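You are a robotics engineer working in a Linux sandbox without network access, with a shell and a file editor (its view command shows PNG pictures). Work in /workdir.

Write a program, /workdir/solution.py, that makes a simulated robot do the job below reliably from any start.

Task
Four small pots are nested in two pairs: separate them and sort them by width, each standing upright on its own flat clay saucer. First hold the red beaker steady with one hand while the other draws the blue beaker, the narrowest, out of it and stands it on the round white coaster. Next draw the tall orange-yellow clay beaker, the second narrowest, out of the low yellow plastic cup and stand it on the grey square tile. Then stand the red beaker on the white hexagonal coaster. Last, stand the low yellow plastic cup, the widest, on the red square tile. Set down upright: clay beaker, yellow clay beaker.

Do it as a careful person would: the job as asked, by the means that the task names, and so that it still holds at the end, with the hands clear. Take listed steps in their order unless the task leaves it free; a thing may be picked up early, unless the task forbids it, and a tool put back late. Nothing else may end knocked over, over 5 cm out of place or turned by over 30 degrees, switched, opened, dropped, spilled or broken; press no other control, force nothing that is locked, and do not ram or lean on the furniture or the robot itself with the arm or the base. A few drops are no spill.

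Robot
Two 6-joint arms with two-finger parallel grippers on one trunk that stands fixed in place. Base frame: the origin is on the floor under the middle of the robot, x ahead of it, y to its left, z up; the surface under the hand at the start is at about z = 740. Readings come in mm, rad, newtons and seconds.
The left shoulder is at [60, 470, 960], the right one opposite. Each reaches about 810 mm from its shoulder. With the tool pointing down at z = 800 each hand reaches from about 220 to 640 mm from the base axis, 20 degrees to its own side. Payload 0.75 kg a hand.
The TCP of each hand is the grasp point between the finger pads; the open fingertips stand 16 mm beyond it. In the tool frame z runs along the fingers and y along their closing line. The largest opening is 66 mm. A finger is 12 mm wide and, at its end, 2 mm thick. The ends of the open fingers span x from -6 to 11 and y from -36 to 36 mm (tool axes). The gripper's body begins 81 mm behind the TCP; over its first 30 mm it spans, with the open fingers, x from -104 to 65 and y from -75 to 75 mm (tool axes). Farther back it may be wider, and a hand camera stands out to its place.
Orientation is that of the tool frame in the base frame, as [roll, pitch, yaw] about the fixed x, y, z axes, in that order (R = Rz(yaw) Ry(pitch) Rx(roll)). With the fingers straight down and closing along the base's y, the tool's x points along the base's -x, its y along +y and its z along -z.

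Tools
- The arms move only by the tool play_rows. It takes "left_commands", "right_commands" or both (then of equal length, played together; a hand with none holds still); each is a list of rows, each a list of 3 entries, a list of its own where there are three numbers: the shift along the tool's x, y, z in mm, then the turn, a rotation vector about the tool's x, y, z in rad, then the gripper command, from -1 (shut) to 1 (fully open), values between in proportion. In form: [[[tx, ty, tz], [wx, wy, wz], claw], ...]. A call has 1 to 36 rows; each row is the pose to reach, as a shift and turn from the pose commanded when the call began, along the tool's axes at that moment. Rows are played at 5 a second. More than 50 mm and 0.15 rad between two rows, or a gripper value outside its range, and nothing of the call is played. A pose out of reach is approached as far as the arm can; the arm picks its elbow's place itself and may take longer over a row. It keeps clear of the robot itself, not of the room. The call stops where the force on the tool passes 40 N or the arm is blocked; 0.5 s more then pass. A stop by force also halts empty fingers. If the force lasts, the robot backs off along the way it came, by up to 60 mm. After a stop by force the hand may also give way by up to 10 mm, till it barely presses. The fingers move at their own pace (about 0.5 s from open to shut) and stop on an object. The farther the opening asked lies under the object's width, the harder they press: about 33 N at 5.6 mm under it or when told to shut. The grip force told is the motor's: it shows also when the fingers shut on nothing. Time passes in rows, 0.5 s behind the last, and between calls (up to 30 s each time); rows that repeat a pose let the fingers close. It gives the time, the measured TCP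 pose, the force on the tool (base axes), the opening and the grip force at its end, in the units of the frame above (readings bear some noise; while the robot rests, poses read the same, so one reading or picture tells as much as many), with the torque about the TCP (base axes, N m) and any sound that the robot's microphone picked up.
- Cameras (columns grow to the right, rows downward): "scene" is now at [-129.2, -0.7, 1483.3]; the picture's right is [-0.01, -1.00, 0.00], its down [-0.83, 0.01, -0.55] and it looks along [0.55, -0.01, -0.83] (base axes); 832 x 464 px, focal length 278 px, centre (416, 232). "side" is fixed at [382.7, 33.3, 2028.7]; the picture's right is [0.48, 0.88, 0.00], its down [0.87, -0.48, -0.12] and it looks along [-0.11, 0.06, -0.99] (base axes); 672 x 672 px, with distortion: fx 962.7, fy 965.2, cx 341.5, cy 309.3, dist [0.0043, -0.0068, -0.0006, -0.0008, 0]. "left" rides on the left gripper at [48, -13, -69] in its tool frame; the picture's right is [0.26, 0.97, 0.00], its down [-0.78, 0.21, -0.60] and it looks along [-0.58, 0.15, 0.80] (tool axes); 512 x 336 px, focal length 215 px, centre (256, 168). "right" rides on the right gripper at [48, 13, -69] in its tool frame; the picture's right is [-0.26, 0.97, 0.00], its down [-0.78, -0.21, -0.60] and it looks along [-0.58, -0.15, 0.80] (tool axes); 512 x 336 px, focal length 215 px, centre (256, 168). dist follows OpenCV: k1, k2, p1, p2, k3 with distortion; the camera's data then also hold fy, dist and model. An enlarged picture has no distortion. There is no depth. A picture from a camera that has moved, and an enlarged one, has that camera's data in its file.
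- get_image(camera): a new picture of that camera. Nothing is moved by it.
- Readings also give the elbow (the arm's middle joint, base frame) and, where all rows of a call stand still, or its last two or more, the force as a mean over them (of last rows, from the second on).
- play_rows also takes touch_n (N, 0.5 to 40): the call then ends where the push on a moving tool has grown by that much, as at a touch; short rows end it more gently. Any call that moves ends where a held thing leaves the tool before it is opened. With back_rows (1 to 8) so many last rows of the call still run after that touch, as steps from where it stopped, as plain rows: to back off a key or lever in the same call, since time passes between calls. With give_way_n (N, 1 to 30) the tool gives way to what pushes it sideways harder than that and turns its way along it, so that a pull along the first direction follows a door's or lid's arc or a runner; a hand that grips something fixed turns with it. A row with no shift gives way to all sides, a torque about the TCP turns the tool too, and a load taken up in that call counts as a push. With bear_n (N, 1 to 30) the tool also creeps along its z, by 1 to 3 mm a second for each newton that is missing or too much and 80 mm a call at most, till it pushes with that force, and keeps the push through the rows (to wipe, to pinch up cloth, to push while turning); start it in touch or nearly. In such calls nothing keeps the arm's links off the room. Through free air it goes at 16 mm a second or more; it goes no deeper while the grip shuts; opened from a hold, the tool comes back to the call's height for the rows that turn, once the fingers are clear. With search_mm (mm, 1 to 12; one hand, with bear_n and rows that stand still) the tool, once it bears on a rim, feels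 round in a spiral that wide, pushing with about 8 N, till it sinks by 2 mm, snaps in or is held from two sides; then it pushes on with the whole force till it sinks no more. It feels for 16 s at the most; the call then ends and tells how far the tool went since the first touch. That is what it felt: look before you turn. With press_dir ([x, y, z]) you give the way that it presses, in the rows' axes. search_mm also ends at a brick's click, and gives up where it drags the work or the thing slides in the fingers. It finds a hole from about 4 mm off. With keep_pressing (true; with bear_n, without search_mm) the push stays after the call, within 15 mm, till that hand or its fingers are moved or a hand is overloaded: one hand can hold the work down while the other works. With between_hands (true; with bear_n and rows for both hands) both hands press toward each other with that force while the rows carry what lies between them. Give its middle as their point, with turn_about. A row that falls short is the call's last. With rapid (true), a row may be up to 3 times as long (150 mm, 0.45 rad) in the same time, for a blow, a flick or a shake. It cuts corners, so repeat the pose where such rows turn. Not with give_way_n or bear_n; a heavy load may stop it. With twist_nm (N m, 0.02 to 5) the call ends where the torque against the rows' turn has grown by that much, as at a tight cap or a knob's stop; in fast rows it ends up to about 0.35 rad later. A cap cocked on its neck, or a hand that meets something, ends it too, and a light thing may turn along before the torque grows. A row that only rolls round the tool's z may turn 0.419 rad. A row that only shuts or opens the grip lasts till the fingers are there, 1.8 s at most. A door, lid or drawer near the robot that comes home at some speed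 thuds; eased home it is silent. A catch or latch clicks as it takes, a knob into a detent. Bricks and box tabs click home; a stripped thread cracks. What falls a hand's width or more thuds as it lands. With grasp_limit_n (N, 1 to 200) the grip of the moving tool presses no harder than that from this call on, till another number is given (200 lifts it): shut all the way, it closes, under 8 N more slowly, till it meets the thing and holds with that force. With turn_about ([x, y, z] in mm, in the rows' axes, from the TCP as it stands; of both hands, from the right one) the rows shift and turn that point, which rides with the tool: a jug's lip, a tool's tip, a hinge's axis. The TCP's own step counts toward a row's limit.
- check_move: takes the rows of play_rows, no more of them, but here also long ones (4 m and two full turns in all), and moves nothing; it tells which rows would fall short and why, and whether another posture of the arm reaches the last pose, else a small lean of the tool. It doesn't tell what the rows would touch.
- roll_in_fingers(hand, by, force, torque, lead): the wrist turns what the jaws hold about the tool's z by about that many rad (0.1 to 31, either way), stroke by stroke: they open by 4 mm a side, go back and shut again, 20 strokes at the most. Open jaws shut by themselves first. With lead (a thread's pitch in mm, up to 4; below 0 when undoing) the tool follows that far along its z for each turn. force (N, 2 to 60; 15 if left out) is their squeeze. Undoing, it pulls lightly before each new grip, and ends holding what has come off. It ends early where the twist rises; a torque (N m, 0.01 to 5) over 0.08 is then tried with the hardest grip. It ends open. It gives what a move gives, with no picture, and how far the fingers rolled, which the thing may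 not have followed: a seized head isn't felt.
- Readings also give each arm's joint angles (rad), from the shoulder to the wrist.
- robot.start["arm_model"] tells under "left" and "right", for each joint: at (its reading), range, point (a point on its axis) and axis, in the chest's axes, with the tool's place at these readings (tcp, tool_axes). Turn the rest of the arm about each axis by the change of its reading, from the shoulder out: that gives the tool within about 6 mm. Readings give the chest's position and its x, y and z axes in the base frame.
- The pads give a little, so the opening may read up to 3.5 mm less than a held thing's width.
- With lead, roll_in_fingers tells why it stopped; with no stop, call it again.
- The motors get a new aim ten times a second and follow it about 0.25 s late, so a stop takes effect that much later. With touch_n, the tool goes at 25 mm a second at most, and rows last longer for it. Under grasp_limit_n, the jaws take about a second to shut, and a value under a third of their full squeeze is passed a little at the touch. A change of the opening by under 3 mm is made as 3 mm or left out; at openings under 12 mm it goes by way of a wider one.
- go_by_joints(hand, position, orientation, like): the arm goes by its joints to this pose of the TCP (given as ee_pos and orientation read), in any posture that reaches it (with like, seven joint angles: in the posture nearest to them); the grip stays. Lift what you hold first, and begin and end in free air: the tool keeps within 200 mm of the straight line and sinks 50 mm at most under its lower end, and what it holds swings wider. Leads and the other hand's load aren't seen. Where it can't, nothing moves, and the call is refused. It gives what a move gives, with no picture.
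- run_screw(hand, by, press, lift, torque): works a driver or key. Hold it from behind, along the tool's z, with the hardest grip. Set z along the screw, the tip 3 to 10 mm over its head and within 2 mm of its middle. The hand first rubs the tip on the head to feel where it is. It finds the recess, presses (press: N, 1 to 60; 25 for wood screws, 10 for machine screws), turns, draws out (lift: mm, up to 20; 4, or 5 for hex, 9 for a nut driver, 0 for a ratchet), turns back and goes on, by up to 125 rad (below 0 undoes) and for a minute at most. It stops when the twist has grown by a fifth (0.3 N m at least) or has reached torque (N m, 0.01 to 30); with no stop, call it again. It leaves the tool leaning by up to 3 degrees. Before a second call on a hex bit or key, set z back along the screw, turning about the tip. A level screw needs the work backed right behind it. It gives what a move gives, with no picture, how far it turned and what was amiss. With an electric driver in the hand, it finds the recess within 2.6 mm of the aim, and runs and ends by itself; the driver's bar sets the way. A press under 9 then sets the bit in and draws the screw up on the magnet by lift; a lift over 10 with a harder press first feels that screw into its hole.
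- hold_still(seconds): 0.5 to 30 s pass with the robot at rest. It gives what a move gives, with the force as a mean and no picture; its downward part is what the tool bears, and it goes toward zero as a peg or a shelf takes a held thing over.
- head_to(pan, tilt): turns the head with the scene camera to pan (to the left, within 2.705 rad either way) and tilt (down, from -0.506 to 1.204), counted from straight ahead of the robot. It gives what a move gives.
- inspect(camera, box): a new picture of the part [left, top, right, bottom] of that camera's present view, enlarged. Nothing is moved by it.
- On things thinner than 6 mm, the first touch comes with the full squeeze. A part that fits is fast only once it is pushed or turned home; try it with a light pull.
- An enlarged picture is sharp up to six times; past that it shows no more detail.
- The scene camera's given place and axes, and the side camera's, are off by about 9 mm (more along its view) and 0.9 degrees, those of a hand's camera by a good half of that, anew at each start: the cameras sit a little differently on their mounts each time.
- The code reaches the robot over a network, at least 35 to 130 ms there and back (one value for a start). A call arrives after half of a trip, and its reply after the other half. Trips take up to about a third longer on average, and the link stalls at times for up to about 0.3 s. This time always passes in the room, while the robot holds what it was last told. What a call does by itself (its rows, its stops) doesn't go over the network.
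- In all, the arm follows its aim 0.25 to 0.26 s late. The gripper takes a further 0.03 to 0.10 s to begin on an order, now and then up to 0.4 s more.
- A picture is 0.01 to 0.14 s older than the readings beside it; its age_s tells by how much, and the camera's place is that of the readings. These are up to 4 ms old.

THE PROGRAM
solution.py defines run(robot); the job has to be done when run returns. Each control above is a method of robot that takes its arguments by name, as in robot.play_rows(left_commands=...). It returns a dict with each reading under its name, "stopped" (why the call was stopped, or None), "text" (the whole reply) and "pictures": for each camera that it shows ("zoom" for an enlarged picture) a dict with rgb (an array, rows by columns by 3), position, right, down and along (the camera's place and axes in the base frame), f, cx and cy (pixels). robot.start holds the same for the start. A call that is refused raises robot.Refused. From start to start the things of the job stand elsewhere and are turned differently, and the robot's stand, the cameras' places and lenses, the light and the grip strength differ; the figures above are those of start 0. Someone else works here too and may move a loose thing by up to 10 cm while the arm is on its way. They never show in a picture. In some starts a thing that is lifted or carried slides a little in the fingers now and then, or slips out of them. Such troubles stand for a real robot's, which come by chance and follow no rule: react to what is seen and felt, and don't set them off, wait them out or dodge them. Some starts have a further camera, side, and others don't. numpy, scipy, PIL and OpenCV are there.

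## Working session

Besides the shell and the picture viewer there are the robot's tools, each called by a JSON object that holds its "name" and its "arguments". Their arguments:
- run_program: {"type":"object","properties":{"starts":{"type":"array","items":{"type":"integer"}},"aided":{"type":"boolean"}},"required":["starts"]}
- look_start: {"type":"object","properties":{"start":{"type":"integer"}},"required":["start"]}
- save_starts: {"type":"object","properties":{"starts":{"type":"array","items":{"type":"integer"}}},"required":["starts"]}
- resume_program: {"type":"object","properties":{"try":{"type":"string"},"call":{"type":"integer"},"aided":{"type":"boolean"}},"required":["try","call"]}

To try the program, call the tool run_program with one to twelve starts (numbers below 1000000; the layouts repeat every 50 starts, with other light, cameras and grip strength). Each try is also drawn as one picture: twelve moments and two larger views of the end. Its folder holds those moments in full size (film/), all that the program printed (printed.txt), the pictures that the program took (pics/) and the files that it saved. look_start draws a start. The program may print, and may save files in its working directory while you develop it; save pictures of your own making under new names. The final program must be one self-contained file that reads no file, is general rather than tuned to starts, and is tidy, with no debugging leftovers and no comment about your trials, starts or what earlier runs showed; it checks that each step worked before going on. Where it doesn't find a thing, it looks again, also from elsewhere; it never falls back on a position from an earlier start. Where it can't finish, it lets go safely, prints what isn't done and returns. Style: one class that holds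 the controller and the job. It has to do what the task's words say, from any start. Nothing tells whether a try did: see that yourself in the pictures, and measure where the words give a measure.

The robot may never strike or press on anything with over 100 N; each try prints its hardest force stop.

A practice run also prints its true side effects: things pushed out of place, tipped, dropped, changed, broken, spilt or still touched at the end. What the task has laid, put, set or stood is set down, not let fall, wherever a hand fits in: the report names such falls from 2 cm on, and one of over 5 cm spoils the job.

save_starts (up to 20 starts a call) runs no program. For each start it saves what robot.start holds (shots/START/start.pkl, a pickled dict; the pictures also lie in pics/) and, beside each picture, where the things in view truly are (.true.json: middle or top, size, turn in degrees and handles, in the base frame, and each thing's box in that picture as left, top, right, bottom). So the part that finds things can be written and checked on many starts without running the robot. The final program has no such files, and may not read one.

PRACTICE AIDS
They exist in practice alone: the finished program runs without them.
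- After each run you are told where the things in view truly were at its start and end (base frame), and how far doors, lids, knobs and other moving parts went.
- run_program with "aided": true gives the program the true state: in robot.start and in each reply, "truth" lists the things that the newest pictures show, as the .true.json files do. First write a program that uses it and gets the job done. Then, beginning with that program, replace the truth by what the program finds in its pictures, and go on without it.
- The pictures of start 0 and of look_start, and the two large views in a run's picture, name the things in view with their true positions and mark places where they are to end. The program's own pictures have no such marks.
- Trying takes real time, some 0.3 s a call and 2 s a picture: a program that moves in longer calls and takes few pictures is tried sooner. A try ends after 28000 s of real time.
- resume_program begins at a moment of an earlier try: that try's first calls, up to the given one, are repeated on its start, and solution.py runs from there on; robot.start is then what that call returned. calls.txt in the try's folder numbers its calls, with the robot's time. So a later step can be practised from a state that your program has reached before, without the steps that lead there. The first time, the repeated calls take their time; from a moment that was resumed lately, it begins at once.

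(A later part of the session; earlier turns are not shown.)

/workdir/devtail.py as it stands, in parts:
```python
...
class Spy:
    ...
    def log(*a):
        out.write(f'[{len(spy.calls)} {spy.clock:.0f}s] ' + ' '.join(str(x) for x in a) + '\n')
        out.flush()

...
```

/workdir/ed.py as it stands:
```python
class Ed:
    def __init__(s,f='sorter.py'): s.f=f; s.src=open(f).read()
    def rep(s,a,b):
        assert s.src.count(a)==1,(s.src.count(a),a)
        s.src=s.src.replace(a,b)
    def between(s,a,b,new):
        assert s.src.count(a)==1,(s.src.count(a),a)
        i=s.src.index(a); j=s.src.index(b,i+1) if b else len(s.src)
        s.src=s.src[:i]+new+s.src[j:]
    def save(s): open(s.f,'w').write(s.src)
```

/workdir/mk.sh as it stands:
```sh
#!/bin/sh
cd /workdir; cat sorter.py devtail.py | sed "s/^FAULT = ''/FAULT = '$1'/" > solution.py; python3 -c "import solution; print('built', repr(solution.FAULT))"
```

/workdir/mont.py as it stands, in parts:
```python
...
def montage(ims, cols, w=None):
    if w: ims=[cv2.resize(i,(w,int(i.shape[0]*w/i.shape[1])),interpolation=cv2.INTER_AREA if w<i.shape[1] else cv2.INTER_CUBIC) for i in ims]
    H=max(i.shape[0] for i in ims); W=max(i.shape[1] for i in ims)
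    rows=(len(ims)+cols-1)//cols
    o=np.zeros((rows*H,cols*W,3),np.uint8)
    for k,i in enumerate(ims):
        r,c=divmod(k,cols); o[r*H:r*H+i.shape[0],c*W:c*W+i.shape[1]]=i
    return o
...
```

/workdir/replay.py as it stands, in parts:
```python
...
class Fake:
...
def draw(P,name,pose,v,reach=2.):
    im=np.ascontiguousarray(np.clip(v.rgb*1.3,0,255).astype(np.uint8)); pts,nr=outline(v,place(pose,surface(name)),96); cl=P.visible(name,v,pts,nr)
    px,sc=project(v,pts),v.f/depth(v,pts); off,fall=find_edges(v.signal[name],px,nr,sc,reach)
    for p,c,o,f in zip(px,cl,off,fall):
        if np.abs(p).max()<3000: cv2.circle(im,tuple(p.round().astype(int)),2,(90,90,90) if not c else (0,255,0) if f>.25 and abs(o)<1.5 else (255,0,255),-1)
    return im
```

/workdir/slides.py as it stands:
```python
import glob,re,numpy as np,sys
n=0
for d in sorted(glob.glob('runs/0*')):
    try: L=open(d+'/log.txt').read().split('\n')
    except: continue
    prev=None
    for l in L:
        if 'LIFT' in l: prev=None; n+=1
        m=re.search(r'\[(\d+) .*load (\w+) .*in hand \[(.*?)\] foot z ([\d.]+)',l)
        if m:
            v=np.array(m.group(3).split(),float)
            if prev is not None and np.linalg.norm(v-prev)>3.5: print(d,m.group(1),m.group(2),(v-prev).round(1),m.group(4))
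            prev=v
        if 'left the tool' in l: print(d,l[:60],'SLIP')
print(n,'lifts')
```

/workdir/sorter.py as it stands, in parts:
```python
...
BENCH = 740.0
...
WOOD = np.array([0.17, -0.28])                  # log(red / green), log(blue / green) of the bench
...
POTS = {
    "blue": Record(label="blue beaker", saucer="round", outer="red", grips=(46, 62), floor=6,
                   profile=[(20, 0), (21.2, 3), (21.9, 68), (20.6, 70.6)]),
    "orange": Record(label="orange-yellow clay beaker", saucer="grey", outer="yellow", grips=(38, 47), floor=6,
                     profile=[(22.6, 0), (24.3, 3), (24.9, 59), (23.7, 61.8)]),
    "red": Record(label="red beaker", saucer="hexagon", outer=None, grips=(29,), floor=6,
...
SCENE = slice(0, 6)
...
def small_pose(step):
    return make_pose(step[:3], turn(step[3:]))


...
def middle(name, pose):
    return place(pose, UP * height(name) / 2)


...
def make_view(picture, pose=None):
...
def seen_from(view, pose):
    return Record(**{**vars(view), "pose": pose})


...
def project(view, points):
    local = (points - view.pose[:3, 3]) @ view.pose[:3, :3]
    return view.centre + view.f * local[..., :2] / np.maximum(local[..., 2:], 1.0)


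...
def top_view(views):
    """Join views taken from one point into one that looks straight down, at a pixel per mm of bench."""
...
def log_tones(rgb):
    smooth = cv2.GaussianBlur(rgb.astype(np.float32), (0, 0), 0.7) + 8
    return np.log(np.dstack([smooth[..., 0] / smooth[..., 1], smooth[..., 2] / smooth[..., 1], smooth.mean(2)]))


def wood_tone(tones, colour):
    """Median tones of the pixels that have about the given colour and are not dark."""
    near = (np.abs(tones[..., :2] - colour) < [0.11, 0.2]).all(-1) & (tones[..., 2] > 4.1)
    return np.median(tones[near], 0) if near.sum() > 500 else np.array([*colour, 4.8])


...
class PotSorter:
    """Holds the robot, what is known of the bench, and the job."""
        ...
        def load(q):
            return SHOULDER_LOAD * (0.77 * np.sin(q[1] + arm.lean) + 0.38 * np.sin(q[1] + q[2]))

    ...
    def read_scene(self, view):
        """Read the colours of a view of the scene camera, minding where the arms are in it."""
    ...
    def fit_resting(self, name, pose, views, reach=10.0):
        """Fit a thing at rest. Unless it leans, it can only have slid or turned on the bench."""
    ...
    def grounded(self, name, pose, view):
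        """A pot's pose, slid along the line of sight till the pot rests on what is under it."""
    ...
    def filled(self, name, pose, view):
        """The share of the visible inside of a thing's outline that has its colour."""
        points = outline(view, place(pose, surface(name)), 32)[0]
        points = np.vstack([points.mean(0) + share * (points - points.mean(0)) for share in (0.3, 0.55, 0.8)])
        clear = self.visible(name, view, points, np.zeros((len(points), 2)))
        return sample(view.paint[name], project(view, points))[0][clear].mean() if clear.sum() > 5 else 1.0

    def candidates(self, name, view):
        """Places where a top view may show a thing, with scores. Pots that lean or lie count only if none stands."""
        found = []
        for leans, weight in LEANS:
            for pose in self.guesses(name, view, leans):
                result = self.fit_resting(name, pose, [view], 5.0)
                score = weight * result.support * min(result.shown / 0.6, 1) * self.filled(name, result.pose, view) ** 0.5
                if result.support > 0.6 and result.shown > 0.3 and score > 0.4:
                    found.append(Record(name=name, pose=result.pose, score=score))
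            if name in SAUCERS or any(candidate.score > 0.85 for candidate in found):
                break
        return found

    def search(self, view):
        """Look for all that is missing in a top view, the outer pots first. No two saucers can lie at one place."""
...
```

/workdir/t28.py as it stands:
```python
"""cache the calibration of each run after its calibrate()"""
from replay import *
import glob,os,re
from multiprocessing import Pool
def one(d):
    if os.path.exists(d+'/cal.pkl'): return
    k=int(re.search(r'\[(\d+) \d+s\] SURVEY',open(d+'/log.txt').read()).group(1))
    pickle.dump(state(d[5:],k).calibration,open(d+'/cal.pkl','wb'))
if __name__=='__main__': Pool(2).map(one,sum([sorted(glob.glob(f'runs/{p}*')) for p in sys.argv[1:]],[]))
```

```bash
cd /workdir; cat > t29.py <<'E'
from replay import *
ims=[]
for d,k in (('012_start19',30),('009_start6',30),('012_start26',193)):
    st,calls=pickle.load(open(f'runs/{d}/log.pkl','rb')); rb=Fake(d,0); P=PotSorter(rb); P.calibration=cal=pickle.load(open(f'runs/{d}/cal.pkl','rb'))
    P.scene=make_view(calls[1][2]['pictures']['scene']); P.readings=[r for n,kw,r in calls[:k] if 'left_width' in r][-1]
    Z=[make_view(r['pictures']['zoom']) for n,kw,r in calls[:k] if n=='inspect'][-4:]
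    v=top_view([seen_from(z,z.pose@small_pose(cal[SCENE])) for z in Z]); P.wood['scene']=wood_tone(log_tones(v.rgb),WOOD)[:2]; b=P.read_scene(v)
    P.search(b); del P.poses['blue']
    C=P.candidates('blue',b); s=max([c for c in C if c.pose[2,2]>.99],key=lambda c:c.score); l=max([c for c in C if c.pose[2,2]<.99] or [s],key=lambda c:c.score)
    for c in (s,l):
        r=P.fit_resting('blue',c.pose,[b],5.); print(d,round(c.score,2),'shown',r.shown,'sup',r.support,'filled',P.filled('blue',c.pose,b),c.pose[:3,3])
    x=project(b,middle('blue',s.pose)).astype(int); w=np.s_[max(x[1]-70,0):x[1]+70,x[0]-70:x[0]+70]
    ims+=[np.clip(b.rgb[w],0,255).astype(np.uint8),np.dstack([(b.signal['blue'][w]*255).astype(np.uint8)]*3),draw(P,'blue',s.pose,b)[w],draw(P,'blue',l.pose,b)[w]]
save('v/a.png',montage(ims,4,w=300))
E
python3 t29.py
```

```text
Traceback (most recent call last):
  File "/workdir/t29.py", line 5, in <module>
    P.scene=make_view(calls[1][2]['pictures']['scene']); P.readings=[r for n,kw,r in calls[:k] if 'left_width' in r][-1]
                      ~~~~~~~~~~~~~~~~~~~~~~~^^^^^^^^^
KeyError: 'scene'
```

View /workdir/v/a.png

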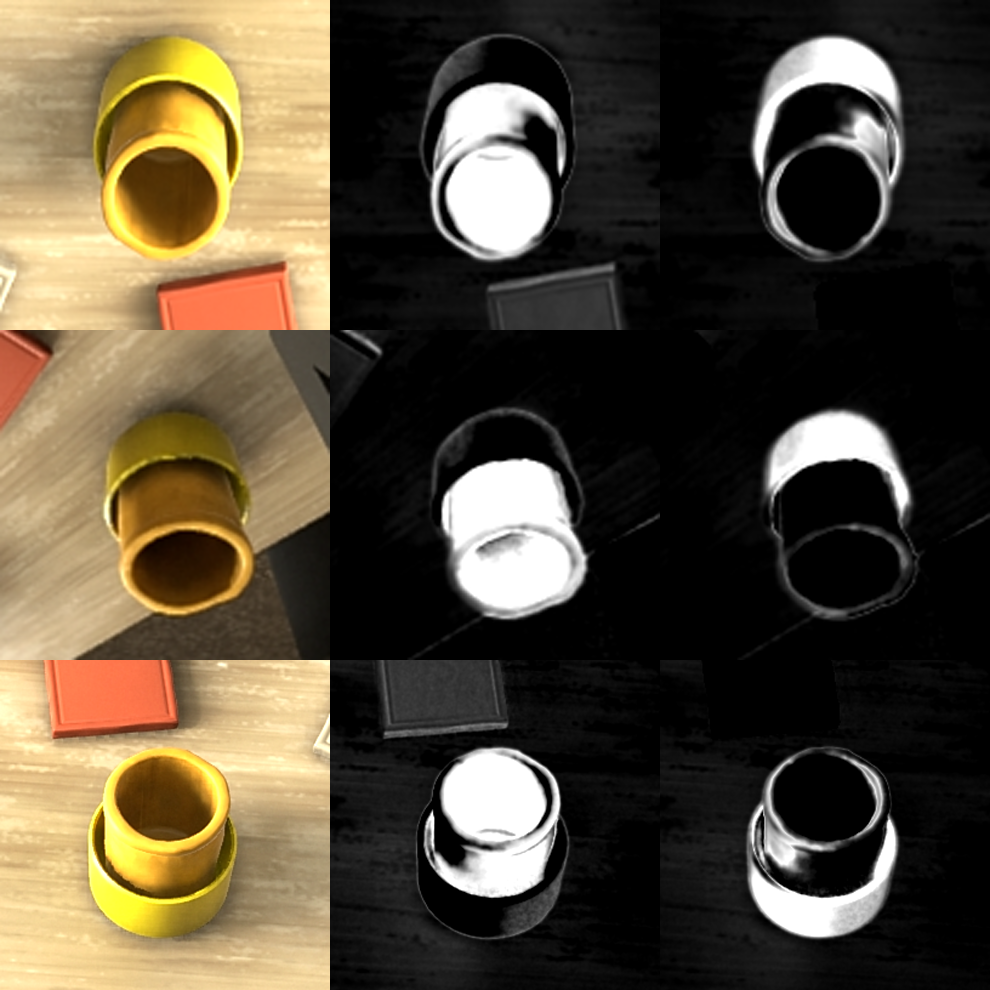

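```bash
cd /workdir; sed -i "s/make_view(calls\[1\]\[2\]\['pictures'\]\['scene'\])/make_view([r for n,kw,r in calls if n=='get_image'][0]['pictures']['scene'])/" t29.py; python3 t29.py
```

```text
012_start19 0.69 shown 0.4166666666666667 sup 1.0 filled 1.0 [322.97 203.99 740.  ]
012_start19 0.71 shown 0.59375 sup 0.9473684210526315 filled 1.0 [359.98 215.4  749.39]
009_start6 0.68 shown 0.40625 sup 1.0 filled 1.0 [379.18 188.53 740.  ]
009_start6 0.64 shown 0.5520833333333334 sup 0.8113207547169812 filled 1.0 [418.66 203.34 753.28]
012_start26 0.79 shown 0.9583333333333334 sup 0.8152173913043478 filled 0.953125 [449.18 329.16 747.  ]
012_start26 0.76 shown 0.9583333333333334 sup 0.8152173913043478 filled 0.9669631 [436.47 322.04 761.54]
```

View /workdir/v/a.png

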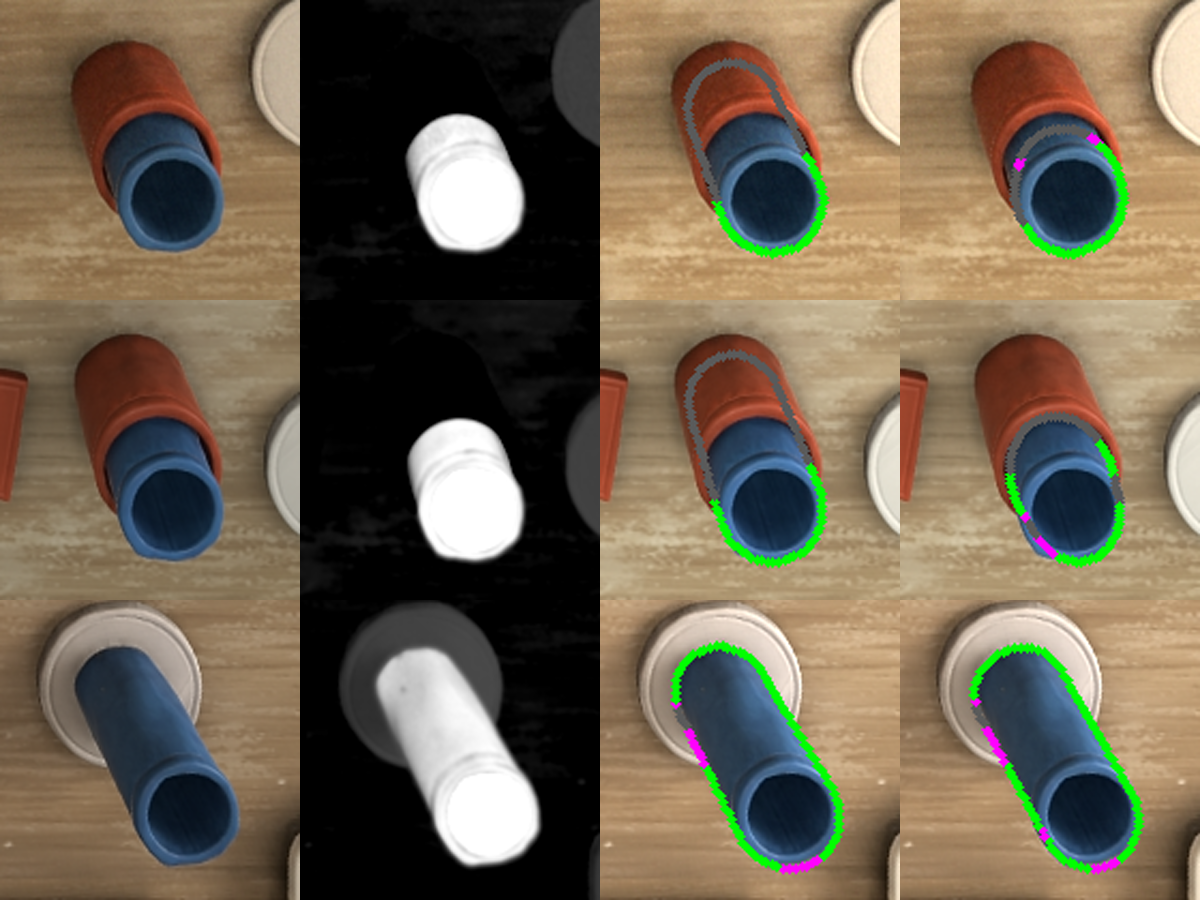

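```bash
cd /workdir; cat > edit15.py <<'E'
from ed import Ed
e=Ed()
e.rep('''        """Places where a top view may show a thing, with scores. Pots that lean or lie count only if none stands."""
''','''        """Places where a top view may show a thing, with scores.

        It speaks for a pot if it stands in another or on a saucer. Pots that lean or lie count only if none stands.
        """
''')
e.rep('''                if result.support > 0.6 and result.shown > 0.3 and score > 0.4:
''','''                if result.support > 0.6 and result.shown > 0.3 and score > 0.4:
                    if name in POTS and leans == [0] and self.grounded(name, result.pose, view)[2, 3] > BENCH + 1:
                        score += 0.25
''')
e.save()
E
python3 edit15.py; export OMP_NUM_THREADS=1; python3 t27.py sorter 012 009 | grep -v 'ti[01].[0-9]* $'; python3 t28.py 010 011;  python3 t27.py sorter 010 011
```

```text
010_start10 re0.87 bl0.88 or0.98 ye0.97 ro1.00 he1.00 gr0.99 ti1.00 
010_start11 re0.90 bl0.77 or0.94 ye0.94 ro1.00 he1.00 gr1.00 ti1.00 163:orange missing; 191:orange missing; 219:orange missing; 247:orange missing; 275:orange missing
010_start12 re0.94 bl0.78 or0.90 ye0.98 ro0.99 he1.00 gr0.81 ti1.00 
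010_start9 re0.96 bl0.68 or0.79 ye0.94 ro1.00 he1.00 gr0.87 ti1.00 
011_start10 re0.89 bl0.88 or0.90 ye0.99 ro1.00 he1.00 gr0.99 ti1.00 
011_start12 re0.95 bl0.86 or0.86 ye0.97 ro0.96 he1.00 gr0.81 ti1.00 
011_start13 re0.96 bl0.86 or0.90 ye0.95 ro1.00 he1.00 gr0.96 ti0.95 135:orange missing; 163:orange missing; 191:orange missing; 219:orange missing; 247:orange missing
011_start14 re0.93 bl0.77 or0.95 ye0.94 ro1.00 he1.00 gr0.80 ti0.98 
011_start15 re0.93 bl0.88 or0.92 ye0.89 ro1.00 he1.00 gr0.88 ti1.00 
```

```bash
cd /workdir; ./mk.sh; OMP_NUM_THREADS=1 timeout 500 python3 t10.py 28 40 2>&1 | tail -14 | cut -c1-200
```

```text
built ''
28 [320. 139.] 12.8 l h-70 t50 c2.9 q136/31 > l h-100 t50 c1.3 q69/55 H r h110 t58 c3.2 q75/46 x4.6 | 2.6 r h20 t20 c1.3 q-23/36 > r h20 t20 c1.2 q-13/39 | 3.4 l h-20 t10 c1.7 q-10/34 > l h-20 t10 c1.
29 [270. 140.] 16.5 l h-80 t40 c3.1 q109/22 > l h-50 t40 c3.1 q93/24 H r h100 t58 c5.4 q96/32 x4.5 | 1.6 r h120 t20 c0.8 q27/43 > r h110 t20 c0.6 q31/41 | 2.7 l h-120 t30 c1.3 q52/38 > l h-90 t30 c1.2
30 [270. 139.] 15.4 l h-80 t40 c3.2 q109/22 > l h-100 t40 c1.4 q72/41 H r h100 t58 c5.3 q96/32 x5.0 | 1.5 r h120 t20 c0.7 q27/42 > r h120 t20 c0.8 q32/39 | 6.2 r h110 t40 c1.6 q45/42 > r h50 t40 c3.7 
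31 [320. 140.] 12.0 l h-70 t50 c2.8 q136/32 > l h-90 t50 c1.3 q69/55 H r h110 t58 c3.2 q75/46 x4.1 | 1.2 r h120 t20 c0.5 q26/48 > r h110 t20 c0.6 q30/39 | 3.7 l h-10 t20 c2.0 q-33/28 > l h-20 t20 c1.6
32 [320. 189.] 15.1 l h-90 t40 c1.2 q79/35 > l h-50 t40 c2.7 q82/27 H r h90 t58 c5.7 q82/24 x5.0 | 1.2 r h120 t20 c0.5 q23/52 > r h110 t20 c0.5 q29/44 | 3.1 l h-20 t10 c1.5 q-10/29 > l h-20 t10 c1.1 q
33 [320. 139.] 15.1 l h-70 t50 c2.8 q136/31 > l h-50 t50 c3.8 q120/28 H r h110 t58 c3.2 q75/46 x4.6 | 2.0 r h100 t30 c0.8 q45/33 > r h70 t30 c1.1 q52/30 | 3.2 l h-20 t10 c1.5 q-10/34 > l h-30 t10 c1.2
34 [370. 140.] 11.4 l h-140 t40 c0.8 q40/73 > l h-130 t40 c0.9 q38/69 H r h40 t58 c5.2 q-92/26 x4.1 | 1.5 r h110 t20 c0.5 q24/49 > r h80 t20 c0.7 q28/38 | 3.5 l h-10 t20 c1.8 q-28/29 > l h-10 t20 c1.6
35 [320. 140.] 14.1 l h-70 t40 c3.0 q112/18 > l h-50 t40 c3.0 q89/23 H r h110 t58 c3.2 q75/46 x4.6 | 1.2 r h120 t20 c0.5 q26/48 > r h110 t20 c0.6 q30/42 | 3.2 l h-20 t10 c1.4 q-10/34 > l h-20 t10 c1.3
36 [320.  90.] 12.5 l h-90 t40 c1.2 q77/28 > l h-100 t40 c1.1 q63/45 H r h90 t58 c5.5 q111/30 x4.4 | 1.3 r h110 t20 c0.5 q28/40 > r h100 t20 c0.7 q35/33 | 4.0 r h40 t20 c2.0 q-12/50 > r h20 t20 c1.8 q
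37 [270. 139.] 18.1 l h-80 t40 c3.2 q109/22 > l h0 t40 c2.5 q-84/27 H r h100 t58 c5.3 q96/32 x5.0 | 1.5 r h120 t20 c0.7 q27/43 > r h110 t20 c0.7 q32/39 | 3.2 l h-120 t30 c1.4 q52/38 > l h-90 t30 c1.5 
38 [370. 139.] 12.0 l h-140 t40 c0.8 q40/73 > l h-100 t40 c1.2 q51/55 H r h40 t58 c5.1 q-92/26 x4.4 | 1.1 r h110 t20 c0.4 q24/49 > r h100 t20 c0.5 q31/35 | 3.2 l h-10 t20 c1.7 q-28/29 > l h-20 t20 c1.
39 [370.  89.] 12.0 l h-140 t40 c0.8 q41/74 > l h-130 t40 c1.0 q43/66 H r h40 t58 c5.5 q-113/26 x4.4 | 1.1 r h100 t20 c0.4 q26/41 > r h90 t20 c0.5 q32/37 | 4.4 r h60 t30 c1.7 q-1/31 > r h30 t30 c2.5 q
```

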